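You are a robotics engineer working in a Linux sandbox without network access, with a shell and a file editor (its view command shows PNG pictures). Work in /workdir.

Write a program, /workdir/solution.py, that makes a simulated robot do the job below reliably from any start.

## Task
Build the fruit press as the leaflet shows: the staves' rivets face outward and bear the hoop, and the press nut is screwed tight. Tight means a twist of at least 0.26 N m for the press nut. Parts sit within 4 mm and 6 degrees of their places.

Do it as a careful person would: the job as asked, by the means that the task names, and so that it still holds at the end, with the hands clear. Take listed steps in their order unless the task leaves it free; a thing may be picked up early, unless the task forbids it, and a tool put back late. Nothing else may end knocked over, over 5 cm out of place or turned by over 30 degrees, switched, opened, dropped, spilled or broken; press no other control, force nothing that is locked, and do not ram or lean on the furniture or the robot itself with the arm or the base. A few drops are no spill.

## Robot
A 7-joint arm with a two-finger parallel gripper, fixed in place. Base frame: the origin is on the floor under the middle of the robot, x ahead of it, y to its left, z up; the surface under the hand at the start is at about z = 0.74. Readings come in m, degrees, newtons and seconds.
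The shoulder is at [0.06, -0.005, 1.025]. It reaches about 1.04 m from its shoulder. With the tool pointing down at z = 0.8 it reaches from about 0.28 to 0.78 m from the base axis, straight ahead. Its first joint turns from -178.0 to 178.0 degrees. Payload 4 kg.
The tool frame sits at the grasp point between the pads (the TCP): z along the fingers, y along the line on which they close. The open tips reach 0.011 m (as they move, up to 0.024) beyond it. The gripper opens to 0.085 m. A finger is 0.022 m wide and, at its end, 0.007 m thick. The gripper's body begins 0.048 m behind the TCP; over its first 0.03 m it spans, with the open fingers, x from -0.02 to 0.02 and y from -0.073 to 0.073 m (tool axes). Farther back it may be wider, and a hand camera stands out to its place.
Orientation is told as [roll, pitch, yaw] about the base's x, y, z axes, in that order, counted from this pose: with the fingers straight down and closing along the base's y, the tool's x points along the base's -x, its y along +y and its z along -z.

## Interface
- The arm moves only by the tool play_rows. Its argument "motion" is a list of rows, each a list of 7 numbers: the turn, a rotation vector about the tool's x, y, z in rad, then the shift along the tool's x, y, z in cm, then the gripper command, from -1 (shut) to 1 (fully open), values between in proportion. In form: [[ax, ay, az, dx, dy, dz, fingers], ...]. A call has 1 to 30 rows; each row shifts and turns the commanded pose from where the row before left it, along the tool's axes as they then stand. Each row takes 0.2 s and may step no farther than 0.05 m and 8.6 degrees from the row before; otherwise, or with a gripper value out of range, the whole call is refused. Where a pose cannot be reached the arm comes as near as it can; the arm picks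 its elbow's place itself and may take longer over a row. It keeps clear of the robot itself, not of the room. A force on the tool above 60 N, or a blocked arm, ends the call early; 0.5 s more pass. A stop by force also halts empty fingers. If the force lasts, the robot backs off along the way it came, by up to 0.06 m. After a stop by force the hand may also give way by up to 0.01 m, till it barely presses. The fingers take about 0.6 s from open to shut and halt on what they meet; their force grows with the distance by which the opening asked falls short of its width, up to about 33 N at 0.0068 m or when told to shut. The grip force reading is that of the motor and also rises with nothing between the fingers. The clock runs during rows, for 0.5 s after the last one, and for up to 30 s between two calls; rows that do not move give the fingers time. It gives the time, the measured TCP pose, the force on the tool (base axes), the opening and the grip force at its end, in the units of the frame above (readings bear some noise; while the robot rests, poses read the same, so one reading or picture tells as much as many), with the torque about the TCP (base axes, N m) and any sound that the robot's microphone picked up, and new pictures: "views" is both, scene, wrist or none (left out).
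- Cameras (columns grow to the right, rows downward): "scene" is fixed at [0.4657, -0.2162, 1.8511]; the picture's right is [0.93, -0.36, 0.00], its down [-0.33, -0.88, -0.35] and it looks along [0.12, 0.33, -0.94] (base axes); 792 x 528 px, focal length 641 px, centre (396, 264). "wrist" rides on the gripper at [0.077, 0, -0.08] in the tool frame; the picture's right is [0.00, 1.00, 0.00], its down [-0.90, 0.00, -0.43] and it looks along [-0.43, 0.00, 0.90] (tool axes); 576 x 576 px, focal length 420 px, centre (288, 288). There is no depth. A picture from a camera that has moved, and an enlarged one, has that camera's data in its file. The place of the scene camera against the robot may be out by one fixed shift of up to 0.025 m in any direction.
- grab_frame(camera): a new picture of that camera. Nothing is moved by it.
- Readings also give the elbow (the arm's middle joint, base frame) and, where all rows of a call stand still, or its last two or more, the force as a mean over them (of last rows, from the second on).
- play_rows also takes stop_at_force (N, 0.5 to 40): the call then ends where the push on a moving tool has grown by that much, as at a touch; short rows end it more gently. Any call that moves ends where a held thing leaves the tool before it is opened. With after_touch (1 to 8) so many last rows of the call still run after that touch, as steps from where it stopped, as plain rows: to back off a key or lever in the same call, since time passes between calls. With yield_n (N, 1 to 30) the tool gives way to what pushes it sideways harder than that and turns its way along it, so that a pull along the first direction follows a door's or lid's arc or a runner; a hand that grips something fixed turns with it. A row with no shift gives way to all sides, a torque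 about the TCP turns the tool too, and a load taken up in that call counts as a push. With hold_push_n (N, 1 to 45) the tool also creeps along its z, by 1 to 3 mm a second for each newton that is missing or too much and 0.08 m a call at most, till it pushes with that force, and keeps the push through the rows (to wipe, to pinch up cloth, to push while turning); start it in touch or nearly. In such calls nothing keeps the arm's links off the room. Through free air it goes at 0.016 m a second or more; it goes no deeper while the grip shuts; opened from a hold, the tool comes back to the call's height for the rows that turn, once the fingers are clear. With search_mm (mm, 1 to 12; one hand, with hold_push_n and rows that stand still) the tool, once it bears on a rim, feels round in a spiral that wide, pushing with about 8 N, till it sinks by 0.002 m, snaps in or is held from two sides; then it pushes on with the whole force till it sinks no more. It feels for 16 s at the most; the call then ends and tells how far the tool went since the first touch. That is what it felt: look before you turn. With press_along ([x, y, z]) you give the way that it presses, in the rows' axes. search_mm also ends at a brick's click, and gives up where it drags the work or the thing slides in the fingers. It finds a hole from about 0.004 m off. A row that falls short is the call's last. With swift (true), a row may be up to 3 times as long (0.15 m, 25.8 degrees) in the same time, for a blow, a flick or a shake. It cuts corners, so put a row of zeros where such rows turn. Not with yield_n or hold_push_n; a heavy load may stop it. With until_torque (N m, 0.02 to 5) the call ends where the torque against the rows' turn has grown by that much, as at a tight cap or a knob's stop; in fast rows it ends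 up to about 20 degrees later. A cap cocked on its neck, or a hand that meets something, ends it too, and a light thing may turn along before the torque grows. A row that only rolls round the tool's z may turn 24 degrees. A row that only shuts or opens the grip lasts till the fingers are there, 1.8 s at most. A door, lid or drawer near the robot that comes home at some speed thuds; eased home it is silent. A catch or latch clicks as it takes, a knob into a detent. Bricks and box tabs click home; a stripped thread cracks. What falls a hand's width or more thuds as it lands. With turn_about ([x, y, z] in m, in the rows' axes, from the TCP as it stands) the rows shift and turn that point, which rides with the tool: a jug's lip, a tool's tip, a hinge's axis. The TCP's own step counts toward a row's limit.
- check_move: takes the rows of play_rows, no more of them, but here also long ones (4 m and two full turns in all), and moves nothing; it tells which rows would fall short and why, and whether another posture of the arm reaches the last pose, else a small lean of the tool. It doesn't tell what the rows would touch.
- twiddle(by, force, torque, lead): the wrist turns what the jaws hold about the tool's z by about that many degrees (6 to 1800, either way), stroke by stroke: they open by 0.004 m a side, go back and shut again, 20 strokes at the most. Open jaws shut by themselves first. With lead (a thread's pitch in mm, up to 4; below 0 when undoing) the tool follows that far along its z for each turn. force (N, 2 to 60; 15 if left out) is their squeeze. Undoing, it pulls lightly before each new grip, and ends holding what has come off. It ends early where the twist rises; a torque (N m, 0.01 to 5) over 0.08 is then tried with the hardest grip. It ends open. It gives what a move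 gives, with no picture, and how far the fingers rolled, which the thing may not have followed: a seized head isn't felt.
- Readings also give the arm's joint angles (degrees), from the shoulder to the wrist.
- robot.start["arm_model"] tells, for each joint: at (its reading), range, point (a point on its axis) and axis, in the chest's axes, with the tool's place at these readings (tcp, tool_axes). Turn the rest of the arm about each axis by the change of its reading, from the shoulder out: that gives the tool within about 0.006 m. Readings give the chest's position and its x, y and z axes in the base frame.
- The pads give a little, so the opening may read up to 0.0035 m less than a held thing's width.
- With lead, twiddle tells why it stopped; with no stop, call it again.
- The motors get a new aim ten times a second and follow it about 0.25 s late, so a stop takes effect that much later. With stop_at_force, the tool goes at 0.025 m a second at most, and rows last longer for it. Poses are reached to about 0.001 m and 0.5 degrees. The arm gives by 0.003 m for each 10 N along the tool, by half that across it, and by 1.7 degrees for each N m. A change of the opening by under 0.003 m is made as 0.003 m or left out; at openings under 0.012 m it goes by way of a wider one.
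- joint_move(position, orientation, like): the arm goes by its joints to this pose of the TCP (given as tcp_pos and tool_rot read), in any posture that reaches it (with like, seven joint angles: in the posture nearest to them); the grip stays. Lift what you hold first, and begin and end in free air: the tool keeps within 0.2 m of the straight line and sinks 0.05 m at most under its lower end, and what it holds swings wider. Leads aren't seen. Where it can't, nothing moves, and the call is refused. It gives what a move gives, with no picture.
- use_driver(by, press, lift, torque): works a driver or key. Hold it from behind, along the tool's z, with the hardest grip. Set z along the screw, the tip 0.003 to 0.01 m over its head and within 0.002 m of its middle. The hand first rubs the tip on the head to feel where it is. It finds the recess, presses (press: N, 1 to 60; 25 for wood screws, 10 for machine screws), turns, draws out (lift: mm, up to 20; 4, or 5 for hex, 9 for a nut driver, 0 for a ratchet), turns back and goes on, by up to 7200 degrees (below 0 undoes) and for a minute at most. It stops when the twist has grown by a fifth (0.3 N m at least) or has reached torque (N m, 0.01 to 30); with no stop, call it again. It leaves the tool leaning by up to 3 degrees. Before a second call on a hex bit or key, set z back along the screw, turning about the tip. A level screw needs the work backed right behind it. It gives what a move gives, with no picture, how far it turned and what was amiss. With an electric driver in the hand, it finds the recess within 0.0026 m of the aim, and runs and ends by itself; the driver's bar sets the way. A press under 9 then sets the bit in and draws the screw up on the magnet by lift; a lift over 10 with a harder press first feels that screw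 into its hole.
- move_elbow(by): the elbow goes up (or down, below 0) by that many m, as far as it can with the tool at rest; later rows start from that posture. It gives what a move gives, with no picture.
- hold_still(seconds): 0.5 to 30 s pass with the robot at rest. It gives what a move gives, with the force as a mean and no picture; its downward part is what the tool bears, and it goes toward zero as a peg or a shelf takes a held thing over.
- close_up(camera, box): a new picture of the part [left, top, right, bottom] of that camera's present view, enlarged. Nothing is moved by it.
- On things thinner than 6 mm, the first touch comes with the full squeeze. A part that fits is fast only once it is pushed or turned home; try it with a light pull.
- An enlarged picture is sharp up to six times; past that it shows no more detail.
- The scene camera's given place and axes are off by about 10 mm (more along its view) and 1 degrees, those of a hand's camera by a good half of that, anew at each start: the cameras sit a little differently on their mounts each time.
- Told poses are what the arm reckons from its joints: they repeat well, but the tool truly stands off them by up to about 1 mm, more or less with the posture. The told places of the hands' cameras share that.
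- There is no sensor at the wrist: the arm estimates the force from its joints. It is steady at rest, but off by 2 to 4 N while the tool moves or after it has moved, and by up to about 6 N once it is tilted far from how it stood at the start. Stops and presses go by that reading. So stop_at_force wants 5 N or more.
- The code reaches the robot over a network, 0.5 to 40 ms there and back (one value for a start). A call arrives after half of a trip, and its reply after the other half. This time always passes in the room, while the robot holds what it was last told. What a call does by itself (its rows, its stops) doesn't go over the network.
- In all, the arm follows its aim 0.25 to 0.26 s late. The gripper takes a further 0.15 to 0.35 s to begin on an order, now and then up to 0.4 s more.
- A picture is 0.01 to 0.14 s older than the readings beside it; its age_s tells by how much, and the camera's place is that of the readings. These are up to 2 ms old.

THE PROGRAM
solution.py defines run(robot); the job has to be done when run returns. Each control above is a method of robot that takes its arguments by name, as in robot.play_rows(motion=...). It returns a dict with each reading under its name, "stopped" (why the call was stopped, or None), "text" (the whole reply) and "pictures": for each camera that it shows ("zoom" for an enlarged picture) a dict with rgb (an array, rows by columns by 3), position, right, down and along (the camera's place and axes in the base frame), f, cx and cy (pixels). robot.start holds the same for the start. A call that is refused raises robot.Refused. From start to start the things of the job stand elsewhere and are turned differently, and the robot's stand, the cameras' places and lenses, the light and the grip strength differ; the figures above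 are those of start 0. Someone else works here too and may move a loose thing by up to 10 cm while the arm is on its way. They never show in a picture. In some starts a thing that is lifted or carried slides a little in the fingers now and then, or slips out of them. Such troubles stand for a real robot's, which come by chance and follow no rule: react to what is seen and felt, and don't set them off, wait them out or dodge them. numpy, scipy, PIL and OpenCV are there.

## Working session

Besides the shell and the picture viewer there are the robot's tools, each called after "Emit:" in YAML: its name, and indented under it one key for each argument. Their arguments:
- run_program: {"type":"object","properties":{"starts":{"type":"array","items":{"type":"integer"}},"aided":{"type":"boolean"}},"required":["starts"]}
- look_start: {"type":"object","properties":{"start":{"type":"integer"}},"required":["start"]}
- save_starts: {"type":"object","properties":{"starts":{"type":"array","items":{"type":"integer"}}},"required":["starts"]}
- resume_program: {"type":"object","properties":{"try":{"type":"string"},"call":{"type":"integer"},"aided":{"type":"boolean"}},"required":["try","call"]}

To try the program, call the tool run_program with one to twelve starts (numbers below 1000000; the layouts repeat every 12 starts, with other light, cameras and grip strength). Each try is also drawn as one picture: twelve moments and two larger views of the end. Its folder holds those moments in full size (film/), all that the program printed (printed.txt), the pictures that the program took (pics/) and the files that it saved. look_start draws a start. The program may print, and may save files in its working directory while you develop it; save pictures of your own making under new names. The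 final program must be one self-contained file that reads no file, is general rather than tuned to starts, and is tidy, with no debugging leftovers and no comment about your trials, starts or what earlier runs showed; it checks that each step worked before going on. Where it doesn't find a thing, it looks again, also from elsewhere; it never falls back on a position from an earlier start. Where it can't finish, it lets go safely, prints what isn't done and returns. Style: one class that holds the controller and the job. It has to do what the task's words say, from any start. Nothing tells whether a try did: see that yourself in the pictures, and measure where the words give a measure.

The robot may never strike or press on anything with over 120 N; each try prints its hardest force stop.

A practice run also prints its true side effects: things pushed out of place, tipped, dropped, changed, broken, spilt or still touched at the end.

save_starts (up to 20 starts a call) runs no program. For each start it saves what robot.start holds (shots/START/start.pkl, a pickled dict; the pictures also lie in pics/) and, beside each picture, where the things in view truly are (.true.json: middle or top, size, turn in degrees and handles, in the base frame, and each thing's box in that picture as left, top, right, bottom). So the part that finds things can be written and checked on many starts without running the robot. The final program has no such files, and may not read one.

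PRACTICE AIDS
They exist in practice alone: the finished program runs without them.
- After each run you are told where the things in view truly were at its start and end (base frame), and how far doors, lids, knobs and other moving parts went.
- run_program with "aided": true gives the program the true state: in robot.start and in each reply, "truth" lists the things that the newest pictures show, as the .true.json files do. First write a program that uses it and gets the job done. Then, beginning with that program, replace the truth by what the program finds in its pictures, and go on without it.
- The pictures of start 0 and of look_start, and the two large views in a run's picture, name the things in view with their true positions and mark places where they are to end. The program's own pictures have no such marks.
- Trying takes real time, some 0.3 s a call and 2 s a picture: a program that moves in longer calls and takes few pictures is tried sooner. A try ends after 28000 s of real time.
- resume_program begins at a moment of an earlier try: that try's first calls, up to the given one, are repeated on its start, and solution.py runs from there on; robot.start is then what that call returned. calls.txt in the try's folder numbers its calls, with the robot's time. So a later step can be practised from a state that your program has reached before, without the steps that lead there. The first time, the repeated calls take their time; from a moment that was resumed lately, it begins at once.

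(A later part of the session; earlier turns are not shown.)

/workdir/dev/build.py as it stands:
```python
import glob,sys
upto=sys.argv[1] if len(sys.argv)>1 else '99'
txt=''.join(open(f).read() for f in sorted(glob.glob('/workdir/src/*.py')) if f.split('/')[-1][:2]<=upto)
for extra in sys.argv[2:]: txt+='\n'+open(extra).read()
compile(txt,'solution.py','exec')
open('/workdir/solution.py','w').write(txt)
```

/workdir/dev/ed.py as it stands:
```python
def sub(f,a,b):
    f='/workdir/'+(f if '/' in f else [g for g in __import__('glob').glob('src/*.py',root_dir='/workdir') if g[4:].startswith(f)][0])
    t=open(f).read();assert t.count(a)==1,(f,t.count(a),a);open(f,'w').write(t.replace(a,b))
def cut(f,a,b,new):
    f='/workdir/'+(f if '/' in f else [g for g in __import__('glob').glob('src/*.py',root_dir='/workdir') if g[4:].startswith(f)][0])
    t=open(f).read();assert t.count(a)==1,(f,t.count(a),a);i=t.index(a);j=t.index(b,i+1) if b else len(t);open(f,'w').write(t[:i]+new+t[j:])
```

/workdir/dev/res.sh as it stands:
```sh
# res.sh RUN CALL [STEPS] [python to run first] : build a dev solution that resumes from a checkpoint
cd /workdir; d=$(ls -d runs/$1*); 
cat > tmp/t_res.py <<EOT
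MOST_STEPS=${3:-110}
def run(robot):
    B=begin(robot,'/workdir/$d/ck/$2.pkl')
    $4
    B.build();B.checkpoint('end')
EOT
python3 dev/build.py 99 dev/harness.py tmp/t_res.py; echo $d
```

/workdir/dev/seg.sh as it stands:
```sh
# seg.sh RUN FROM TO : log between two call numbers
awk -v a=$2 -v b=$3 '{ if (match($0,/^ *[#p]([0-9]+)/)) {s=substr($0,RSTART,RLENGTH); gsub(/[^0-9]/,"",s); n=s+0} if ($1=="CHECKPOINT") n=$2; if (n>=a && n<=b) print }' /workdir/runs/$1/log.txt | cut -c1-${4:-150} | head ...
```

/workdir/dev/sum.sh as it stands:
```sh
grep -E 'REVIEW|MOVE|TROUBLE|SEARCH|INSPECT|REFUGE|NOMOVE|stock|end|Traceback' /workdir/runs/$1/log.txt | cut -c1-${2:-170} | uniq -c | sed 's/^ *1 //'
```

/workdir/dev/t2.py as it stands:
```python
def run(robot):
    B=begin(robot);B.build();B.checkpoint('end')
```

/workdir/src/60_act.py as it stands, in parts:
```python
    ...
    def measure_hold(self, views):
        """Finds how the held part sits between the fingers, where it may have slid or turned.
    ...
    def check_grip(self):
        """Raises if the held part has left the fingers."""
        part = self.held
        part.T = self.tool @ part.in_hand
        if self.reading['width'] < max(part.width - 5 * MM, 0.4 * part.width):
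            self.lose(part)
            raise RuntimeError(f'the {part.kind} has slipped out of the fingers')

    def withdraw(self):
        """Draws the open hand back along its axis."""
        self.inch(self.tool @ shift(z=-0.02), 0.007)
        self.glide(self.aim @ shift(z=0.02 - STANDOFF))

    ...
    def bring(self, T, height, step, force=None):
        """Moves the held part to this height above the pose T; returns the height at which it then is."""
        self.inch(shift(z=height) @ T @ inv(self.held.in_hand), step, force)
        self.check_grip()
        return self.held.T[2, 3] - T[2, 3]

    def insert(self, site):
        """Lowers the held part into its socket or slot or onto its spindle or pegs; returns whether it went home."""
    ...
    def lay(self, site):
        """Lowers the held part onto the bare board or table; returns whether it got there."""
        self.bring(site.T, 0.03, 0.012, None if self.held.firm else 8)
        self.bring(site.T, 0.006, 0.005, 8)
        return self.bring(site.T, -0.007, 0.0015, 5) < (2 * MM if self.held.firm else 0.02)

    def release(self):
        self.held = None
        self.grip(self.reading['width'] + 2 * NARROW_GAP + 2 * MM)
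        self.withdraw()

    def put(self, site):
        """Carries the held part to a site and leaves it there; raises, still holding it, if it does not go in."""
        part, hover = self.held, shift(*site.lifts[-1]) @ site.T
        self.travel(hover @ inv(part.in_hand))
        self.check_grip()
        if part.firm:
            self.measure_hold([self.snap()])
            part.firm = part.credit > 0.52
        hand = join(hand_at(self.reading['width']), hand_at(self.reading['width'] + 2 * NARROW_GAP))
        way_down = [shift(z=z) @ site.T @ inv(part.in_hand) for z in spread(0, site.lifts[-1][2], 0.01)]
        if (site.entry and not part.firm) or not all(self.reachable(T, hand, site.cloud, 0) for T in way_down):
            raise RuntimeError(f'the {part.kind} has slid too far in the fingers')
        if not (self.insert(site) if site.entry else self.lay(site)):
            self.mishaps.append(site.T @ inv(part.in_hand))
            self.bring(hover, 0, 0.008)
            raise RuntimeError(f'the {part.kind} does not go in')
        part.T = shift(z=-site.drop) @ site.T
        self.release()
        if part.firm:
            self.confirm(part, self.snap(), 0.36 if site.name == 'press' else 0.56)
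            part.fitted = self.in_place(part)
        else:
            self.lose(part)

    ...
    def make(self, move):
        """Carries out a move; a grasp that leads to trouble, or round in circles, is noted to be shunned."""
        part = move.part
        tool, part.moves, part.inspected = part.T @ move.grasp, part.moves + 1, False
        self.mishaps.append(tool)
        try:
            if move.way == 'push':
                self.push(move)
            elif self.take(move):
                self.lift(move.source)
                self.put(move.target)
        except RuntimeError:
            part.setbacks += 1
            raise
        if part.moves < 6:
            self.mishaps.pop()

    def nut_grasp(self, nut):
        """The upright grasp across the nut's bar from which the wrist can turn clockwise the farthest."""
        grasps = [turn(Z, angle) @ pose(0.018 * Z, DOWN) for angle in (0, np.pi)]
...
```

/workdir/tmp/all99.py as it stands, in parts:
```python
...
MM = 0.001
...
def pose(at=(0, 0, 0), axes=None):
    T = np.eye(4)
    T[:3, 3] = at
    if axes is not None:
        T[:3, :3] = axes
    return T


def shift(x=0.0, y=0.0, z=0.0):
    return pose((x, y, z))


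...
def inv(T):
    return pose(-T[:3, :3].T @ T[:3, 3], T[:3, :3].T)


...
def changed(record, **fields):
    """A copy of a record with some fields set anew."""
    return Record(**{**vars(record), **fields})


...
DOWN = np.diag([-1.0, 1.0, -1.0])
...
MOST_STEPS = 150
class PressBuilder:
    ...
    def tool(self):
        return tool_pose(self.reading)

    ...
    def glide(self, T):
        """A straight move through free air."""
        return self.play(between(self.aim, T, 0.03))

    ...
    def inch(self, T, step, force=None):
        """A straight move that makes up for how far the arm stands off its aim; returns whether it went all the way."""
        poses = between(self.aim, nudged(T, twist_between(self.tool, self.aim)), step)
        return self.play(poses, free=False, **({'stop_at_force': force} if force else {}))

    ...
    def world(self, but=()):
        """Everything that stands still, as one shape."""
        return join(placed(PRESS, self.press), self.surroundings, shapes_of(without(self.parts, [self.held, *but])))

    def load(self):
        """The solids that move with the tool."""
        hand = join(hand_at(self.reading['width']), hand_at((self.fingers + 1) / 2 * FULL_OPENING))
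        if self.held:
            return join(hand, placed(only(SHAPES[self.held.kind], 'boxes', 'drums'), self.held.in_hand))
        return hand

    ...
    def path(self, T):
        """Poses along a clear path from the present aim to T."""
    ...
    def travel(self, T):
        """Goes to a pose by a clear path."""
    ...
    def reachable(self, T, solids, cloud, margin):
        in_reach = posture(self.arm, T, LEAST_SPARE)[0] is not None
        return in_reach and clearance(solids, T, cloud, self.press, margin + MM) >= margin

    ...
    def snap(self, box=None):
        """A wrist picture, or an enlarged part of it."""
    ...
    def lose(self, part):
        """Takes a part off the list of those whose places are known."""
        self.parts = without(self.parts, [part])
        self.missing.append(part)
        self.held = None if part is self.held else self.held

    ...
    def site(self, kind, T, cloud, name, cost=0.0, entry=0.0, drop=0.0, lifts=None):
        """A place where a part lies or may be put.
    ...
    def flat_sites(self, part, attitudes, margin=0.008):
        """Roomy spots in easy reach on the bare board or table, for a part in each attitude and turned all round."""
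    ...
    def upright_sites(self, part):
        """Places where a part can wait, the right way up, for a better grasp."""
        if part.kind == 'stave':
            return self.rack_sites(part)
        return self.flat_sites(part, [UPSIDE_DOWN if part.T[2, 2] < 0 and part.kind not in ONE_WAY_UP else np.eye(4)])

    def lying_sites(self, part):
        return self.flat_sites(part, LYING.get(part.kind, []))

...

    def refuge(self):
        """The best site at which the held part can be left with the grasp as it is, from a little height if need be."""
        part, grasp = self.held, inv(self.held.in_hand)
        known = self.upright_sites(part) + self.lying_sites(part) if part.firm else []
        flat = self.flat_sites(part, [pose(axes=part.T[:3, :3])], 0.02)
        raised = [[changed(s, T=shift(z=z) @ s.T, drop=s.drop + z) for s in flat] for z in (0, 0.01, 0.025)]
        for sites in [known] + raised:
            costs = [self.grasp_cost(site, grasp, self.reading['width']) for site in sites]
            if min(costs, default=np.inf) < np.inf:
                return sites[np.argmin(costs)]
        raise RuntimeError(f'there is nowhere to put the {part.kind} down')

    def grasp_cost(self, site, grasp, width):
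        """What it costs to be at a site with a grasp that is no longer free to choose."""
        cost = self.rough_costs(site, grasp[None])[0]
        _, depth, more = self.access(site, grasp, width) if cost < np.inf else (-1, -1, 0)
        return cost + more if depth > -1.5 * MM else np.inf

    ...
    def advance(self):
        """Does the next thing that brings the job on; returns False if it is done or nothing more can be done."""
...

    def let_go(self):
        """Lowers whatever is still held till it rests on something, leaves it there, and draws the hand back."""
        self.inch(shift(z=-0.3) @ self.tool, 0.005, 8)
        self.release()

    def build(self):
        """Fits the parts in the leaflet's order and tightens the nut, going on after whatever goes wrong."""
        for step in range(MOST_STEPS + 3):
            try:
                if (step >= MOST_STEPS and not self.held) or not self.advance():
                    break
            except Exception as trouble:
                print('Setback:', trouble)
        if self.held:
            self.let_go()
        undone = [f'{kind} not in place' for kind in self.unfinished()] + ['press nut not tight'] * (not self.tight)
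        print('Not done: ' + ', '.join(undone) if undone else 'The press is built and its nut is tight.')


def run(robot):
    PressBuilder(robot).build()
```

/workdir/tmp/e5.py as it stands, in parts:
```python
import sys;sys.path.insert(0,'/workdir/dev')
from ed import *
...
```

```bash
cd /workdir; sh dev/seg.sh 029_start57 747 767 125 30; for s in 51 56 57 58 71; do echo "== $s"; awk '/^SCREW/{buf=""} {buf=buf"\n"$0} END{print buf}' runs/029_start$s/log.txt | grep -E "SCREW|until|hold Mz| r2 " | awk '{if ($1=="hold") printf "H%s ",$3; else if ($1=="SCREW") printf "%s ",$0; else {for(i=1;i<=NF;i++) if ($i ~ /^Mz/) printf "%s/%s ",$i,$(i+1); if ($0 ~ /row [0-9]+/) {match($0,/row [0-9]+/); printf "(%s) ", substr($0,RSTART,RLENGTH)}}} END{print ""}' | cut -c1-420; done
```

```text
  p748 hold credit 0.61 [-0.0, -13.9, -0.0] [1.7, -0.0, 14.0]
   #749 r2  t1048.5 F[0.9, -1.7, 2.4] Mz0.05 w29.9 z0.8826  
  bring 38.0 -> [0.0, -0.4, -0.3] [0.3, 0.2, 38.3]
   #752 r3 stop_a=8 t1050.9 F[0.9, 0.9, 1.9] Mz0.09 w29.9 z0.8748 stopped in row 3: the force on the tool changed by as much 
  bring 23.0 -> [0.0, 0.2, 0.3] [0.1, 0.1, 30.6]
  p754 hold credit 0.66 [0.0, -8.1, -0.0] [-7.7, -0.1, -1.1]
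  p754 sight [0.5, 0.3, 0.1]
   #755 r6 stop_a=6 t1054.2 F[-2.1, -0.1, 2.4] Mz0.26 w29.9 z0.8734 stopped in row 4: the force on the tool changed by as muc
  bring 20.5 -> [3.3, -3.4, -0.3] [2.9, 3.5, 28.6]
   #756 r2  t1055.2 F[0.2, -0.1, 2.1] Mz-0.03 w29.9 z0.8824  
  bring 38.0 -> [0.2, -0.0, -0.1] [0.7, 0.5, 38.2]
   #759 r3 stop_a=8 t1057.7 F[0.7, -0.4, 3.4] Mz0.02 w29.9 z0.8719 stopped in row 3: the force on the tool changed by as much
  bring 23.0 -> [-0.0, 0.1, -0.1] [-1.0, -0.9, 27.8]
  p761 hold credit 0.66 [-0.0, -16.5, 0.0] [-19.7, 0.0, 14.0]
  p761 sight [0.6, 0.5, 0.0]
   #762 r7 stop_a=10 t1061.5 F[1.4, 0.2, 1.2] Mz-0.2 w29.9 z0.873  
  bring 20.5 -> [11.0, -10.4, -1.0] [5.5, 4.6, 8.3]
   #763 r6 stop_a=10 t1063.2 F[2.2, 1.0, 1.4] Mz-0.21 w29.9 z0.8722  
  bring 18.0 -> [10.2, -9.4, -1.0] [3.4, -0.1, 7.5]
   #764 r13 stop_a=10 t1066.3 F[-0.5, 2.9, 1.7] Mz0.14 w29.9 z0.868  
  bring 7.0 -> [9.0, -7.0, -1.4] [-3.0, -10.1, 3.3]
   #765 r21 stop_a=7 t1071.2 F[-0.5, 1.8, 2.8] Mz0.21 w29.9 z0.859  
  bring -7.0 -> [7.5, -5.0, -1.2] [-7.4, -15.9, -5.6]
   #766 r8  t1071.9 F[-0.4, 1.8, 2.7] Mz0.21 w29.9 z0.8589  
  bring 0.0 -> [7.5, -5.0, -1.3] [-8.2, -20.5, -50.6]
TROUBLE 766 RuntimeError('the stave does not go in')
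CHECKPOINT 766  clock 1071.9 real 1366 cpu 130 rss 590 {'play': 908, 'hold': 133, 'grab': 95, 'clos': 4}
REFUGE flat [-180.0, -100.0, -46.1]
   #767 r16  t1077.8 F[0.6, 0.8, 1.1] Mz0.19 w29.9 z0.8247  
== 51
SCREW 141.0 Mz0.11/w31.6 (row 7) Mz0.65/w31.6 Mz0.66/w31.6 Mz0.56/w32.0 H0.48 Mz0.61/w32.0 H0.41 Mz0.42/w32.0 Mz0.39/w32.0 Mz0.27/w31.6 Mz0.25/w31.2 Mz0.42/w31.6 Mz0.52/w31.6 Mz0.6/w31.6 H0.43 Mz0.86/w32.0 H0.67 Mz0.11/w41.2 
== 56
SCREW 141.3 Mz0.13/w31.6 (row 6) Mz0.67/w31.6 Mz0.51/w31.6 Mz0.53/w32.1 Mz0.43/w32.1 Mz0.36/w32.1 Mz0.22/w31.6 Mz0.08/w31.6 Mz0.38/w31.3 Mz0.49/w31.6 Mz0.53/w31.6 Mz0.67/w31.6 Mz0.73/w32.1 H0.47 Mz1.04/w32.1 H0.88 Mz0.08/w41.3 
== 57
SCREW 142.1 Mz0.03/w31.7 (row 11) Mz0.34/w31.7 Mz0.48/w32.0 Mz0.66/w32.0 H0.45 Mz0.81/w32.0 H0.58 Mz0.9/w32.0 H0.65 Mz0.04/w41.8 H-0.49 H-0.43 
== 58
SCREW 141.5 Mz-0.35/w31.4 (row 6) Mz0.45/w31.4 Mz0.55/w31.7 Mz0.5/w31.7 Mz0.42/w32.0 Mz0.48/w32.0 Mz0.37/w32.0 Mz0.3/w32.0 Mz0.12/w31.7 Mz0.26/w31.7 Mz0.39/w31.4 Mz0.5/w31.7 Mz0.53/w31.7 Mz0.58/w31.7 Mz0.8/w32.0 Mz0.9/w32.0 H0.42 Mz1.07/w32.0 H0.74 Mz-0.14/w41.3 H-0.46 
== 71
SCREW 141.0 Mz-0.15/w32.1 (row 3) Mz0.23/w32.1 Mz0.09/w31.6 Mz0.25/w31.6 Mz0.4/w31.6 Mz0.41/w31.3 Mz0.52/w31.3 Mz0.69/w31.6 H0.52 Mz0.5/w31.6 Mz0.55/w31.6 H0.53 Mz0.48/w32.1 Mz0.5/w32.1 H0.46 Mz0.5/w32.1 H0.48 Mz0.49/w31.6 Mz0.27/w31.6 Mz0.33/w31.3 Mz0.53/w31.6 Mz0.59/w31.6 H0.42 Mz0.38/w31.6 H0.58 Mz0.89/w31.6 Mz1.16/w32.1 H0.74 Mz0.14/w41.3 
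```

```bash
cd /workdir; cat > tmp/e6.py <<'EOF'
import sys;sys.path.insert(0,'/workdir/dev')
from ed import *
cut('55','    def refuge(self):','    def grasp_cost(','''    def refuges(self, part):
        """Lists of sites for the held part: in its usual attitudes, as it hangs now, and under an upright hand."""
        if part.firm:
            yield self.upright_sites(part) + self.lying_sites(part)
        for axes in (self.tool[:3, :3], DOWN):
            sites = self.flat_sites(part, [pose(axes=axes @ part.in_hand[:3, :3])], 0.02)
            for z in (0, 0.01, 0.025):
                yield [changed(site, T=shift(z=z) @ site.T, drop=site.drop + z) for site in sites]

    def refuge(self):
        """The best site at which the held part can be left with the grasp as it is, from a little height if need be."""
        for sites in self.refuges(self.held):
            costs = [self.grasp_cost(site, inv(self.held.in_hand), self.reading['width']) for site in sites]
            if min(costs, default=np.inf) < np.inf:
                return sites[np.argmin(costs)]
        raise RuntimeError(f'there is nowhere to put the {self.held.kind} down')

''')
sub('60',"< (2 * MM if self.held.firm else 0.02)","< (0.01 if self.held.firm else 0.02)")
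sub('60','''        if part.firm:
            self.measure_hold([self.snap()])
            part.firm = part.credit > 0.52
''','''        if part.firm:
            self.check_hold()
''')
sub('60','''    def withdraw(self):
''','''    def check_hold(self):
        """Looks whether the held part still sits in a known way; if in doubt, also against another background."""
        here, views = self.aim, [self.snap()]
        self.measure_hold(views)
        if self.held.credit < 0.6:
            asides = [shift(z=0.02) @ here @ shift(y=y) for y in (0.02, -0.02, 0)]
            self.glide(next((T for T in asides if self.reachable(T, self.load(), self.world().cloud, 0.012)), here))
            self.measure_hold(views + [self.snap()])
            self.glide(here)
        self.held.firm = self.held.credit > 0.52

    def withdraw(self):
''')
sub('60','''            self.mishaps.append(site.T @ inv(part.in_hand))
            self.bring(hover, 0, 0.008)
''','''            self.bring(hover, 0, 0.008)
''')
sub('60','''        self.travel(hover @ inv(part.in_hand))
        self.check_grip()
''','''        self.mishaps.append(site.T @ inv(part.in_hand))
        self.travel(hover @ inv(part.in_hand))
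        self.check_grip()
''')
sub('60','''        part.T = shift(z=-site.drop) @ site.T
        self.release()
''','''        self.mishaps.pop()
        part.T = shift(z=-site.drop) @ site.T
        self.release()
''')
cut('70','    def let_go(self):','        undone =','''    def let_go(self):
        """Lowers the held part till it rests on something, leaves it there, and draws the hand back."""
        self.inch(shift(z=-0.3) @ self.tool, 0.005, 8)
        self.held.T = self.tool @ self.held.in_hand
        self.lose(self.held)
        self.release()

    def get_clear(self, setbacks):
        """After several setbacks in a row, raises the hand a little, and at last gets rid of what it holds."""
        if self.held and setbacks > 7:
            self.let_go()
        elif setbacks % 4 == 3:
            self.inch(shift(z=0.04) @ self.tool, 0.005, 8)

    def build(self):
        """Fits the parts in the leaflet's order and tightens the nut, going on after whatever goes wrong."""
        setbacks = 0
        for step in range(MOST_STEPS + 3):
            try:
                self.get_clear(setbacks)
                if (step >= MOST_STEPS and not self.held) or not self.advance():
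                    break
                setbacks = 0
            except Exception as trouble:
                print('Setback:', trouble)
                setbacks += 1
        if self.held:
            self.let_go()
''')
EOF
python3 tmp/e6.py; sed -n '/def put(self/,/def push/p' src/60_act.py; sh dev/res.sh 029_start55 474 6
```

```text
    def put(self, site):
        """Carries the held part to a site and leaves it there; raises, still holding it, if it does not go in."""
        part, hover = self.held, shift(*site.lifts[-1]) @ site.T
        self.mishaps.append(site.T @ inv(part.in_hand))
        self.travel(hover @ inv(part.in_hand))
        self.check_grip()
        if part.firm:
            self.check_hold()
        hand = join(hand_at(self.reading['width']), hand_at(self.reading['width'] + 2 * NARROW_GAP))
        way_down = [shift(z=z) @ site.T @ inv(part.in_hand) for z in spread(0, site.lifts[-1][2], 0.01)]
        if (site.entry and not part.firm) or not all(self.reachable(T, hand, site.cloud, 0) for T in way_down):
            raise RuntimeError(f'the {part.kind} has slid too far in the fingers')
        if not (self.insert(site) if site.entry else self.lay(site)):
            self.bring(hover, 0, 0.008)
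            raise RuntimeError(f'the {part.kind} does not go in')
        self.mishaps.pop()
        part.T = shift(z=-site.drop) @ site.T
        self.release()
        if part.firm:
            self.confirm(part, self.snap(), 0.36 if site.name == 'press' else 0.56)
            part.fitted = self.in_place(part)
        else:
            self.lose(part)

    def push(self, move):
runs/029_start55
```

Emit:
resume_program:
  try: "029_start55"
  call: 474

```text
start 55: the program ran to its end; ended at 830 s after 99 calls; force stops 0; side effects: none; picture: runs/030_start55/film.png
truly, at the start (base frame, m): press stave middle [0.475, 0.503, 0.758], turned -120.0 degrees; press stave middle [0.288, 0.438, 0.757], turned -53.0 degrees; press stave middle [0.196, 0.679, 0.795], turned 38.0 degrees; press stave middle [0.257, 0.766, 0.795], turned 59.0 degrees; press stave middle [0.325, 0.63, 0.806], turned -23.0 degrees; press stave middle [0.13, 0.509, 0.795], turned 115.0 degrees; press stave middle [0.41, 0.591, 0.768], turned 140.0 degrees; press stave middle [0.483, 0.652, 0.754], turned -57.0 degrees; press stave middle [0.21, 0.468, 0.756], turned 82.0 degrees; press stave middle [0.52, 0.603, 0.752], turned 97.0 degrees; pressing block middle [0.156, 0.57, 0.769], turned -144.0 degrees; pressing block middle [0.44, 0.198, 0.766], turned 41.0 degrees; drain tube middle [0.265, 0.555, 0.793], turned 120.0 degrees; press hoop middle [0.745, 0.257, 0.76], turned -45.0 degrees; pressing plate middle [0.559, 0.144, 0.767], turned 135.0 degrees; thrust disc middle [0.638, 0.017, 0.757], turned -67.0 degrees
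truly, at the end (base frame, m): press stave middle [0.475, 0.503, 0.758], turned -120.0 degrees; press stave middle [0.552, 0.31, 0.842], turned 27.0 degrees; press stave middle [0.46, 0.357, 0.842], turned -81.0 degrees; press stave middle [0.587, 0.377, 0.842], turned 99.0 degrees; press stave middle [0.494, 0.425, 0.842], turned -152.0 degrees; press stave middle [0.513, 0.304, 0.842], turned -10.0 degrees; press stave middle [0.411, 0.482, 0.806], turned -46.0 degrees; press stave middle [0.483, 0.652, 0.754], turned -57.0 degrees; press stave middle [0.581, 0.338, 0.842], turned 63.0 degrees; press stave middle [0.52, 0.603, 0.752], turned 97.0 degrees; pressing block middle [0.156, 0.57, 0.769], turned -144.0 degrees; pressing block middle [0.439, 0.198, 0.765], turned 42.0 degrees; drain tube middle [0.523, 0.367, 0.829], turned 94.0 degrees; press hoop middle [0.745, 0.257, 0.76], turned -45.0 degrees; pressing plate middle [0.559, 0.144, 0.767], turned 135.0 degrees; thrust disc middle [0.637, 0.016, 0.756], turned -67.0 degrees
Setback: the stave is not where it was
Not done: stave not in place, hoop not in place, plate not in place, block not in place, thrust disc not in place, washer not in place, press nut not in place, press nut not tight
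```

```bash
cd /workdir; sh dev/sum.sh 030_start55 140; grep -E "hold credit|confirm" runs/030_start55/log.txt | head -8 | cut -c1-120; grep -h "hold credit" runs/029*/log.txt | awk '{print int($4*20)/20}' | sort | uniq -c | tr '\n' ';'
```

```text
REFUGE flat [-220.0, -80.0, -34.6]
TROUBLE 485 RuntimeError('the stave is not where it was')
SEARCH stave 0 [-220.0, -80.0, -47.6]
  stock s503 6 views; new [('stave', 0.83, [-221, -80, -49], 0, 0)] lacking {}
MOVE stave>rack firm c2.8 w30 g7 l25/60 sure False to [-329.0, 5.0, -3.0] from [-220.8, -79.8, -49.1]
INSPECT [ 0. -5. -5.  0.] [-329.0, 5.5, -3.1]
MOVE stave>rack firm c1.8 w30 g7 l0/0 sure False to [-161.0, 5.0, -3.0] from [-328.6, 5.6, -3.0]
INSPECT [ 1.4 -5.  -5.   0. ] [-161.0, 4.3, -3.0]
CHECKPOINT 573 end clock 830.1 real 716 cpu 18 rss 387 {'play': 91, 'hold': 16, 'grab': 12}
  p477 hold credit 0.84 [0.0, 0.0, -0.0] [-0.1, -0.0, 0.2]
  p485 confirm stave credit 0.51 [0.0, 0.0, 0.0] [0.0, 0.0, 0.0] [ 0.  -5.  -5.  -3.5]
  p506 confirm stave credit 0.83 [-0.1, 0.1, -0.0] [-0.1, 0.0, -0.0] [ 0. -5. -5.  0.]
  p515 hold credit 0.87 [-0.0, -0.7, -0.1] [-0.5, -0.1, -0.0]
  p521 hold credit 0.92 [-0.1, 0.2, -0.1] [0.1, -0.0, 0.4]
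  p530 confirm stave credit 0.71 [-0.8, 0.7, -0.0] [0.3, 0.3, -0.1] [ 0. -5. -5.  0.]
  p533 confirm stave credit 0.72 [0.6, -0.2, -0.7] [-0.4, -0.4, 0.0] [ 0. -5. -5.  0.]
  p536 confirm stave credit 0.77 [0.1, -0.1, 0.8] [-0.2, -0.1, 0.0] [ 1.4 -5.  -5.   0. ]
      1 0.5;      4 0.6;      4 0.65;      7 0.7;      8 0.75;     40 0.8;    146 0.85;    143 0.9;      6 0.95;
```

```bash
cd /workdir; rm -rf runs/026*/ck runs/030*/ck; rm -rf tmp/src_bak10; cp -r src tmp/src_bak10; python3 dev/build.py 99 dev/harness.py dev/t2.py
```

```text
(no output)
```

Emit:
run_program:
  starts: [49,50,52,53,54,60]

```text
start 49: the program ran to its end; ended at 2111 s after 1481 calls; force stops 0; side effects: none; picture: runs/031_start49/film.png
truly, at the start (base frame, m): press stave middle [0.423, 0.339, 0.757], turned -120.0 degrees; press stave middle [0.541, 0.492, 0.757], turned 42.0 degrees; press stave middle [0.491, 0.392, 0.757], turned -143.0 degrees; press stave middle [0.337, 0.311, 0.757], turned 169.0 degrees; press stave middle [0.66, 0.408, 0.748], turned 46.0 degrees; press stave middle [0.324, 0.585, 0.795], turned 13.0 degrees; press stave middle [0.465, 0.58, 0.757], turned -153.0 degrees; press stave middle [0.397, 0.633, 0.752], turned 131.0 degrees; press stave middle [0.481, 0.46, 0.774], turned -86.0 degrees; press stave middle [0.401, 0.251, 0.757], turned 142.0 degrees; pressing block middle [0.203, 0.482, 0.764], turned 165.0 degrees; pressing block middle [0.285, 0.322, 0.769], turned -130.0 degrees; drain tube middle [0.245, 0.389, 0.793], turned -60.0 degrees; press hoop middle [0.837, 0.139, 0.76], turned 117.0 degrees; pressing plate middle [0.684, -0.047, 0.767], turned -9.0 degrees; thrust disc middle [0.759, -0.148, 0.757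], turned 151.0 degrees
truly, at the end (base frame, m): press stave middle [0.548, 0.18, 0.842], turned -45.0 degrees; press stave middle [0.604, 0.29, 0.842], turned 171.0 degrees; press stave middle [0.652, 0.196, 0.842], turned 63.0 degrees; press stave middle [0.624, 0.168, 0.842], turned 27.0 degrees; press stave middle [0.565, 0.284, 0.842], turned -154.0 degrees; press stave middle [0.537, 0.256, 0.842], turned -117.0 degrees; press stave middle [0.53, 0.216, 0.842], turned -81.0 degrees; press stave middle [0.64, 0.272, 0.842], turned 135.0 degrees; press stave middle [0.584, 0.162, 0.842], turned -9.0 degrees; press stave middle [0.658, 0.236, 0.842], turned 99.0 degrees; pressing block middle [0.617, 0.248, 0.902], turned 135.0 degrees; pressing block middle [0.572, 0.203, 0.902], turned -45.0 degrees; drain tube middle [0.594, 0.226, 0.829], turned 53.0 degrees; press hoop middle [0.594, 0.226, 0.88], turned 135.0 degrees; pressing plate middle [0.594, 0.225, 0.888], turned 135.0 degrees; thrust disc middle [0.594, 0.226, 0.926], turned -80.0 degrees
Setback: the stave has slipped out of the fingers
The press is built and its nut is tight.

start 50: the program ran to its end; ended at 5762 s after 3987 calls; force stops 0; side effects: press stave4 on the floor; picture: runs/031_start50/film.png
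truly, at the start (base frame, m): press stave middle [0.429, 0.363, 0.755], turned 92.0 degrees; press stave middle [0.462, 0.482, 0.795], turned -25.0 degrees; press stave middle [0.48, 0.427, 0.757], turned 89.0 degrees; press stave middle [0.774, 0.19, 0.761], turned -134.0 degrees; press stave middle [0.392, 0.452, 0.755], turned 178.0 degrees; press stave middle [0.756, 0.154, 0.754], turned -45.0 degrees; press stave middle [0.74, 0.397, 0.752], turned 147.0 degrees; press stave middle [0.458, 0.323, 0.757], turned -97.0 degrees; press stave middle [0.549, 0.186, 0.757], turned -172.0 degrees; press stave middle [0.801, 0.321, 0.746], turned 88.0 degrees; pressing block middle [0.471, 0.259, 0.769], turned -167.0 degrees; pressing block middle [0.378, 0.053, 0.751], turned -135.0 degrees; drain tube middle [0.633, 0.435, 0.793], turned 64.0 degrees; press hoop middle [0.651, -0.228, 0.76], turned -77.0 degrees; pressing plate middle [0.455, -0.205, 0.767], turned -146.0 degrees; thrust disc middle [0.479, -0.472, 0.746], turned -100.0 degrees
truly, at the end (base frame, m): press stave middle [0.6, -0.022, 0.842], turned 18.0 degrees; press stave middle [0.6, 0.102, 0.842], turned 162.0 degrees; press stave middle [0.644, 0.04, 0.842], turned 90.0 degrees; press stave middle [0.515, 0.04, 0.842], turned -90.0 degrees; press stave middle [0.56, 0.101, 0.842], turned -162.0 degrees; press stave middle [0.56, -0.022, 0.842], turned -18.0 degrees; press stave middle [0.528, 0.078, 0.842], turned -126.0 degrees; press stave middle [0.528, 0.002, 0.842], turned -54.0 degrees; press stave middle [0.632, 0.002, 0.842], turned 54.0 degrees; pressing block middle [0.471, 0.259, 0.769], turned -167.0 degrees; pressing block middle [0.378, 0.053, 0.751], turned -135.0 degrees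; drain tube middle [0.579, 0.04, 0.829], turned 109.0 degrees; press hoop middle [0.651, -0.228, 0.76], turned -77.0 degrees; pressing plate middle [0.455, -0.205, 0.767], turned -146.0 degrees; thrust disc middle [0.479, -0.472, 0.746], turned -100.0 degrees; brass washer middle [0.505, -0.338, 0.76], turned -90.0 degrees
Setback: the stave has slid too far in the fingers
Setback: the stave does not go in
Setback: the stave does not go in
Setback: the stave does not go in
Setback: the stave does not go in
Setback: the stave does not go in
Setback: the stave does not go in
Setback: the stave has slipped out of the fingers
Setback: the stave has slipped out of the fingers
Setback: the stave is not where it was
Setback: the stave is not where it was
Setback: the stave is not where it was
Setback: the fingers did not close on the stave as they should
Setback: the stave is not where it was
Setback: the fingers did not close on the stave as they should
Setback: the stave is not where it was
Setback: the fingers did not close on the stave as they should
Setback: the fingers did not close on the stave as they should
Setback: the stave is not where it was
Setback: the stave is not where it was
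Setback: the stave is not where it was
Setback: the stave is not where it was
Setback: the stave is not where it was
Setback: the stave is not where it was
Setback: the fingers did not close on the stave as they should
Setback: the fingers did not close on the stave as they should
Setback: the fingers did not close on the stave as they should
Setback: the stave is not where it was
Setback: the fingers did not close on the stave as they should
Setback: the stave is not where it was
Not done: stave not in place, hoop not in place, plate not in place, block not in place, thrust disc not in place, washer not in place, press nut not in place, press nut not tight

start 52: the program ran to its end; ended at 2153 s after 1465 calls; force stops 0; side effects: none; picture: runs/031_start52/film.png
truly, at the start (base frame, m): press stave middle [0.616, 0.302, 0.757], turned 1.0 degrees; press stave middle [0.581, 0.12, 0.773], turned 106.0 degrees; press stave middle [0.509, 0.099, 0.762], turned 173.0 degrees; press stave middle [0.509, 0.226, 0.757], turned -112.0 degrees; press stave middle [0.71, 0.391, 0.795], turned 10.0 degrees; press stave middle [0.417, 0.331, 0.752], turned -46.0 degrees; press stave middle [0.428, 0.128, 0.752], turned -101.0 degrees; press stave middle [0.658, 0.345, 0.784], turned -98.0 degrees; press stave middle [0.395, 0.183, 0.795], turned -130.0 degrees; press stave middle [0.438, 0.238, 0.757], turned 167.0 degrees; pressing block middle [0.72, 0.343, 0.769], turned -2.0 degrees; pressing block middle [0.393, -0.106, 0.758], turned -85.0 degrees; drain tube middle [0.604, 0.403, 0.782], turned 159.0 degrees; press hoop middle [0.707, -0.276, 0.76], turned -89.0 degrees; pressing plate middle [0.5, -0.25, 0.767], turned -90.0 degrees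; thrust disc middle [0.508, -0.571, 0.746], turned 146.0 degrees
truly, at the end (base frame, m): press stave middle [0.633, -0.098, 0.842], turned 54.0 degrees; press stave middle [0.645, -0.06, 0.842], turned 89.0 degrees; press stave middle [0.632, -0.022, 0.842], turned 126.0 degrees; press stave middle [0.528, -0.098, 0.842], turned -54.0 degrees; press stave middle [0.528, -0.022, 0.842], turned -126.0 degrees; press stave middle [0.6, -0.122, 0.842], turned 17.0 degrees; press stave middle [0.515, -0.06, 0.842], turned -90.0 degrees; press stave middle [0.56, 0.002, 0.842], turned -162.0 degrees; press stave middle [0.601, 0.002, 0.842], turned 162.0 degrees; press stave middle [0.56, -0.121, 0.842], turned -18.0 degrees; pressing block middle [0.548, -0.057, 0.902], turned -93.0 degrees; pressing block middle [0.611, -0.061, 0.902], turned -93.0 degrees; press hoop middle [0.58, -0.059, 0.88], turned 90.0 degrees; pressing plate middle [0.58, -0.059, 0.888], turned 87.0 degrees; thrust disc middle [0.58, -0.06, 0.926], turned -178.0 degrees; brass washer middle [0.579, -0.059, 0.933], turned -86.0 degrees
Setback: the stave has slipped out of the fingers
Setback: the stave is not where it was
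Setback: the fingers did not close on the stave as they should
Setback: the stave has slipped out of the fingers
Setback: the stave has slipped out of the fingers
Setback: the plate has slipped out of the fingers
The press is built and its nut is tight.

start 53: the program ran to its end; ended at 2097 s after 1454 calls; force stops 0; side effects: none; picture: runs/031_start53/film.png
truly, at the start (base frame, m): press stave middle [0.697, -0.043, 0.757], turned -87.0 degrees; press stave middle [0.631, -0.131, 0.757], turned 118.0 degrees; press stave middle [0.72, -0.296, 0.757], turned -58.0 degrees; press stave middle [0.807, -0.249, 0.754], turned -163.0 degrees; press stave middle [0.792, 0.031, 0.748], turned 41.0 degrees; press stave middle [0.755, -0.143, 0.766], turned 151.0 degrees; press stave middle [0.808, -0.113, 0.772], turned 174.0 degrees; press stave middle [0.853, -0.292, 0.752], turned 159.0 degrees; press stave middle [0.742, -0.021, 0.806], turned -11.0 degrees; press stave middle [0.56, -0.095, 0.757], turned 89.0 degrees; pressing block middle [0.588, -0.052, 0.769], turned 134.0 degrees; pressing block middle [0.647, 0.024, 0.769], turned 57.0 degrees; drain tube middle [0.481, -0.066, 0.782], turned -32.0 degrees; press hoop middle [0.413, -0.573, 0.76], turned 65.0 degrees; pressing plate middle [0.279, -0.358, 0.767], turned -39.0 degrees; thrust disc middle [0.148, -0.407, 0.752], turned -174.0 degrees
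truly, at the end (base frame, m): press stave middle [0.573, -0.321, 0.842], turned 81.0 degrees; press stave middle [0.519, -0.375, 0.842], turned 9.0 degrees; press stave middle [0.499, -0.247, 0.842], turned -171.0 degrees; press stave middle [0.445, -0.301, 0.842], turned -99.0 degrees; press stave middle [0.479, -0.369, 0.842], turned -27.0 degrees; press stave middle [0.567, -0.281, 0.842], turned 117.0 degrees; press stave middle [0.451, -0.341, 0.842], turned -63.0 degrees; press stave middle [0.555, -0.357, 0.842], turned 45.0 degrees; press stave middle [0.539, -0.254, 0.842], turned 153.0 degrees; press stave middle [0.464, -0.265, 0.842], turned -135.0 degrees; pressing block middle [0.486, -0.289, 0.902], turned -134.0 degrees; pressing block middle [0.532, -0.333, 0.902], turned 46.0 degrees; press hoop middle [0.509, -0.312, 0.88], turned -135.0 degrees; pressing plate middle [0.509, -0.312, 0.888], turned -134.0 degrees; thrust disc middle [0.509, -0.312, 0.926], turned 4.0 degrees; brass washer middle [0.509, -0.312, 0.933], turned 87.0 degrees
Setback: the stave has slipped out of the fingers
Setback: the stave has slipped out of the fingers
Setback: the stave is not where it was
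The press is built and its nut is tight.

start 54: the program ran to its end; ended at 1874 s after 1261 calls; force stops 0; side effects: none; picture: runs/031_start54/film.png
truly, at the start (base frame, m): press stave middle [0.813, -0.107, 0.746], turned 139.0 degrees; press stave middle [0.626, -0.186, 0.757], turned -47.0 degrees; press stave middle [0.358, -0.144, 0.752], turned 48.0 degrees; press stave middle [0.527, -0.294, 0.757], turned -61.0 degrees; press stave middle [0.443, -0.503, 0.756], turned -123.0 degrees; press stave middle [0.528, -0.07, 0.757], turned -2.0 degrees; press stave middle [0.485, -0.173, 0.757], turned -85.0 degrees; press stave middle [0.672, 0.079, 0.747], turned -31.0 degrees; press stave middle [0.606, -0.402, 0.795], turned 60.0 degrees; press stave middle [0.42, -0.242, 0.766], turned 7.0 degrees; pressing block middle [0.713, -0.318, 0.751], turned 18.0 degrees; pressing block middle [0.437, -0.115, 0.769], turned 85.0 degrees; drain tube middle [0.722, -0.052, 0.753], turned 131.0 degrees; press hoop middle [0.257, -0.603, 0.76], turned -135.0 degrees; pressing plate middle [-0.037, -0.645, 0.762], turned 44.0 degrees; thrust disc middle [0.034, -0.469, 0.754], turned 165.0 degrees
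truly, at the end (base frame, m): press stave middle [0.322, -0.336, 0.842], turned -135.0 degrees; press stave middle [0.432, -0.392, 0.842], turned 81.0 degrees; press stave middle [0.304, -0.372, 0.842], turned -99.0 degrees; press stave middle [0.339, -0.439, 0.842], turned -27.0 degrees; press stave middle [0.31, -0.411, 0.842], turned -63.0 degrees; press stave middle [0.414, -0.428, 0.842], turned 45.0 degrees; press stave middle [0.358, -0.318, 0.842], turned -172.0 degrees; press stave middle [0.397, -0.324, 0.842], turned 153.0 degrees; press stave middle [0.426, -0.353, 0.842], turned 117.0 degrees; press stave middle [0.378, -0.446, 0.842], turned 9.0 degrees; pressing block middle [0.346, -0.359, 0.902], turned 45.0 degrees; pressing block middle [0.391, -0.404, 0.902], turned 44.0 degrees; drain tube middle [0.369, -0.382, 0.829], turned -117.0 degrees; press hoop middle [0.369, -0.382, 0.88], turned -135.0 degrees; pressing plate middle [0.368, -0.382, 0.888], turned 45.0 degrees; thrust disc middle [0.368, -0.383, 0.926], turned -21.0 degrees
The press is built and its nut is tight.

start 60: the program ran to its end; ended at 2180 s after 1464 calls; force stops 0; side effects: none; picture: runs/031_start60/film.png
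truly, at the start (base frame, m): press stave middle [0.38, 0.145, 0.755], turned 70.0 degrees; press stave middle [0.533, 0.336, 0.769], turned 134.0 degrees; press stave middle [0.453, 0.525, 0.752], turned 63.0 degrees; press stave middle [0.257, 0.338, 0.763], turned 43.0 degrees; press stave middle [0.636, 0.329, 0.757], turned -140.0 degrees; press stave middle [0.472, 0.445, 0.772], turned 147.0 degrees; press stave middle [0.307, 0.501, 0.795], turned -160.0 degrees; press stave middle [0.26, 0.408, 0.756], turned 89.0 degrees; press stave middle [0.287, 0.238, 0.752], turned -101.0 degrees; press stave middle [0.465, 0.468, 0.757], turned 51.0 degrees; pressing block middle [0.352, 0.363, 0.769], turned -37.0 degrees; pressing block middle [0.4, 0.216, 0.769], turned -45.0 degrees; drain tube middle [0.612, 0.409, 0.782], turned 68.0 degrees; press hoop middle [0.815, 0.044, 0.76], turned -45.0 degrees; pressing plate middle [0.659, -0.058, 0.767], turned -59.0 degrees; thrust disc middle [0.868, -0.286, 0.746], turned -64.0 degrees
truly, at the end (base frame, m): press stave middle [0.651, 0.126, 0.842], turned 63.0 degrees; press stave middle [0.658, 0.166, 0.842], turned 99.0 degrees; press stave middle [0.64, 0.201, 0.842], turned 135.0 degrees; press stave middle [0.537, 0.185, 0.842], turned -117.0 degrees; press stave middle [0.548, 0.11, 0.842], turned -45.0 degrees; press stave middle [0.584, 0.091, 0.842], turned -9.0 degrees; press stave middle [0.564, 0.213, 0.842], turned -153.0 degrees; press stave middle [0.623, 0.098, 0.842], turned 27.0 degrees; press stave middle [0.604, 0.219, 0.842], turned 171.0 degrees; press stave middle [0.53, 0.146, 0.842], turned -81.0 degrees; pressing block middle [0.571, 0.131, 0.902], turned -44.0 degrees; pressing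 block middle [0.615, 0.178, 0.902], turned -44.0 degrees; drain tube middle [0.594, 0.156, 0.829], turned 142.0 degrees; press hoop middle [0.594, 0.156, 0.88], turned -45.0 degrees; pressing plate middle [0.594, 0.155, 0.888], turned -44.0 degrees; thrust disc middle [0.594, 0.155, 0.926], turned -100.0 degrees
Setback: the stave is not where it was
Setback: the stave is not where it was
Setback: the stave is not where it was
Setback: the thrust disc is not where it was
The press is built and its nut is tight.
```

```bash
cd /workdir; sh dev/sum.sh 031_start50 150 | grep -v "stave>press\|INSPECT" | sed -n 2,62p
```

```text
MOVE drain tube>press firm c1.7 w26 g7 l30/30 sure True to [0.0, 0.0, 20.5] from [-395.1, 52.5, -15.6]
MOVE stave>rack firm c3.5 w30 g7 l25/60 sure False to [-217.0, 95.0, -3.0] from [-282.8, -122.7, -49.3]
MOVE stave>rack firm c1.6 w30 g7 l10/15 sure False to [-161.0, 5.0, -3.0] from [-217.5, 99.0, -3.2]
MOVE stave>rack firm c4.1 w30 g4 l25/60 sure False to [-217.0, 95.0, -3.0] from [-146.1, -31.1, -49.3]
MOVE stave>rack firm c1.4 w30 g7 l0/0 sure False to [-329.0, 5.0, -3.0] from [-216.5, 94.2, -3.1]
MOVE stave>rack firm c2.3 w30 g7 l20/60 sure False to [-217.0, 95.0, -3.0] from [-322.8, -152.1, -51.0]
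MOVE stave>rack firm c1.4 w30 g7 l0/0 sure False to [-329.0, 5.0, -3.0] from [-216.9, 93.9, -3.1]
TROUBLE 397 RuntimeError('the stave has slid too far in the fingers')
REFUGE flat [160.0, -40.0, 0.1]
TROUBLE 403 RuntimeError('the stave does not go in')
REFUGE flat [160.0, -20.0, 0.2]
TROUBLE 408 RuntimeError('the stave does not go in')
REFUGE flat [180.0, -40.0, 0.2]
TROUBLE 414 RuntimeError('the stave does not go in')
REFUGE flat [160.0, -20.0, 0.2]
TROUBLE 419 RuntimeError('the stave does not go in')
REFUGE flat [160.0, -20.0, 0.2]
TROUBLE 424 RuntimeError('the stave does not go in')
REFUGE flat [180.0, -40.0, 0.1]
TROUBLE 429 RuntimeError('the stave does not go in')
REFUGE flat [160.0, -20.0, 0.1]
SEARCH stave 0 [160.0, -20.0, -2.9]
  stock s455 6 views; new [('stave', 0.8, [170, -25, -49], 0, 0)] lacking {}
MOVE stave>rack firm c3.1 w30 g7 l25/60 sure False to [-217.0, 95.0, -3.0] from [170.5, -25.5, -49.4]
MOVE stave>rack firm c1.4 w30 g7 l0/0 sure False to [-329.0, 5.0, -3.0] from [-217.9, 94.4, -3.1]
MOVE stave>flat firm c1.5 w30 g7 l5/4 sure False to [160.0, -60.0, -46.1] from [-387.0, -100.5, -49.2]
MOVE stave>rack firm c2.4 w30 g7 l26/60 sure False to [-217.0, 95.0, -3.0] from [159.6, -59.5, -49.2]
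MOVE stave>rack firm c1.5 w30 g7 l0/0 sure False to [-329.0, 5.0, -3.0] from [-216.7, 94.3, -3.0]
MOVE stave>flat firm c3.7 w30 g7 l45/45 sure True to [320.0, -80.0, -50.5] from [-149.2, 193.2, -51.8]
MOVE stave>rack firm c3.7 w30 g7 l30/60 sure True to [-217.0, 95.0, -3.0] from [319.3, -80.4, -53.5]
MOVE stave>flat firm c2.8 w30 g7 l15/19 sure False to [160.0, -60.0, -46.1] from [-357.1, 159.7, -54.0]
TROUBLE 756 RuntimeError('the stave has slipped out of the fingers')
SEARCH stave 0 [-356.8, 160.6, -42.9]
  stock s774 6 views; new [('stave', 0.75, [-357, 159, -54], 0, 0)] lacking {}
MOVE stave>flat firm c2.9 w30 g7 l15/19 sure False to [160.0, -60.0, -46.1] from [-356.6, 158.6, -53.8]
MOVE stave>rack firm c2.6 w30 g7 l26/60 sure False to [-217.0, 95.0, -3.0] from [160.4, -59.9, -49.2]
MOVE stave>rack firm c1.7 w9 g7 l15/15 sure False to [-217.0, 5.0, -3.0] from [-217.0, 94.9, -3.1]
MOVE stave>flat firm c2.1 w30 g7 l20/19 sure False to [160.0, -60.0, -46.1] from [-281.2, 220.7, -60.6]
MOVE stave>rack firm c2.6 w30 g7 l25/60 sure False to [-217.0, 95.0, -3.0] from [159.9, -60.2, -49.2]
MOVE stave>rack firm c1.7 w9 g7 l15/15 sure False to [-217.0, 5.0, -3.0] from [-216.7, 94.4, -3.0]
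MOVE stave>flat rough c4.5 w44 g7 l35/35 sure False to [160.0, -20.0, -39.7] from [-414.0, -199.6, -54.8]
TROUBLE 1027 RuntimeError('the stave has slipped out of the fingers')
SEARCH stave 0 [-425.7, -206.8, -1.1]
  stock s1045 6 views; new [] lacking {'stave': 2}
SEARCH stave 1 [-425.7, -206.8, -1.1]
  stock s1072 9 views; new [] lacking {'stave': 2}
SEARCH stave 2 [-425.7, -206.8, -1.1]
  stock s1139 22 views; new [('stave', 0.61, [-114, 176, -53], 0, 0)] lacking {'stave': 1}
MOVE stave>rack firm c3.6 w30 g7 l16/60 sure False to [-217.0, 95.0, -3.0] from [-113.9, 176.1, -52.9]
MOVE stave>rack firm c1.7 w30 g7 l0/0 sure False to [-329.0, 5.0, -3.0] from [-218.2, 93.9, -3.1]
SEARCH stave 3 [-425.7, -206.8, -1.1]
  stock s1308 22 views; new [('stave', 0.39, [374, -176, -49], 0, 0)] lacking {}
MOVE stave>rack firm c3.9 w9 g7 l36/60 sure False to [-385.0, 95.0, -3.0] from [374.0, -176.2, -49.0]
TROUBLE 1312 RuntimeError('the stave is not where it was')
SEARCH stave 0 [374.0, -176.2, -49.0]
  stock s1330 6 views; new [] lacking {'stave': 1}
SEARCH stave 1 [374.0, -176.2, -49.0]
  stock s1357 9 views; new [] lacking {'stave': 1}
SEARCH stave 2 [374.0, -176.2, -49.0]
  stock s1424 22 views; new [('stave', 0.44, [158, -173, -43], 0, 0)] lacking {}
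MOVE stave>rack firm c3.9 w9 g7 l33/60 sure False to [-329.0, 95.0, -3.0] from [158.4, -173.4, -43.3]
```

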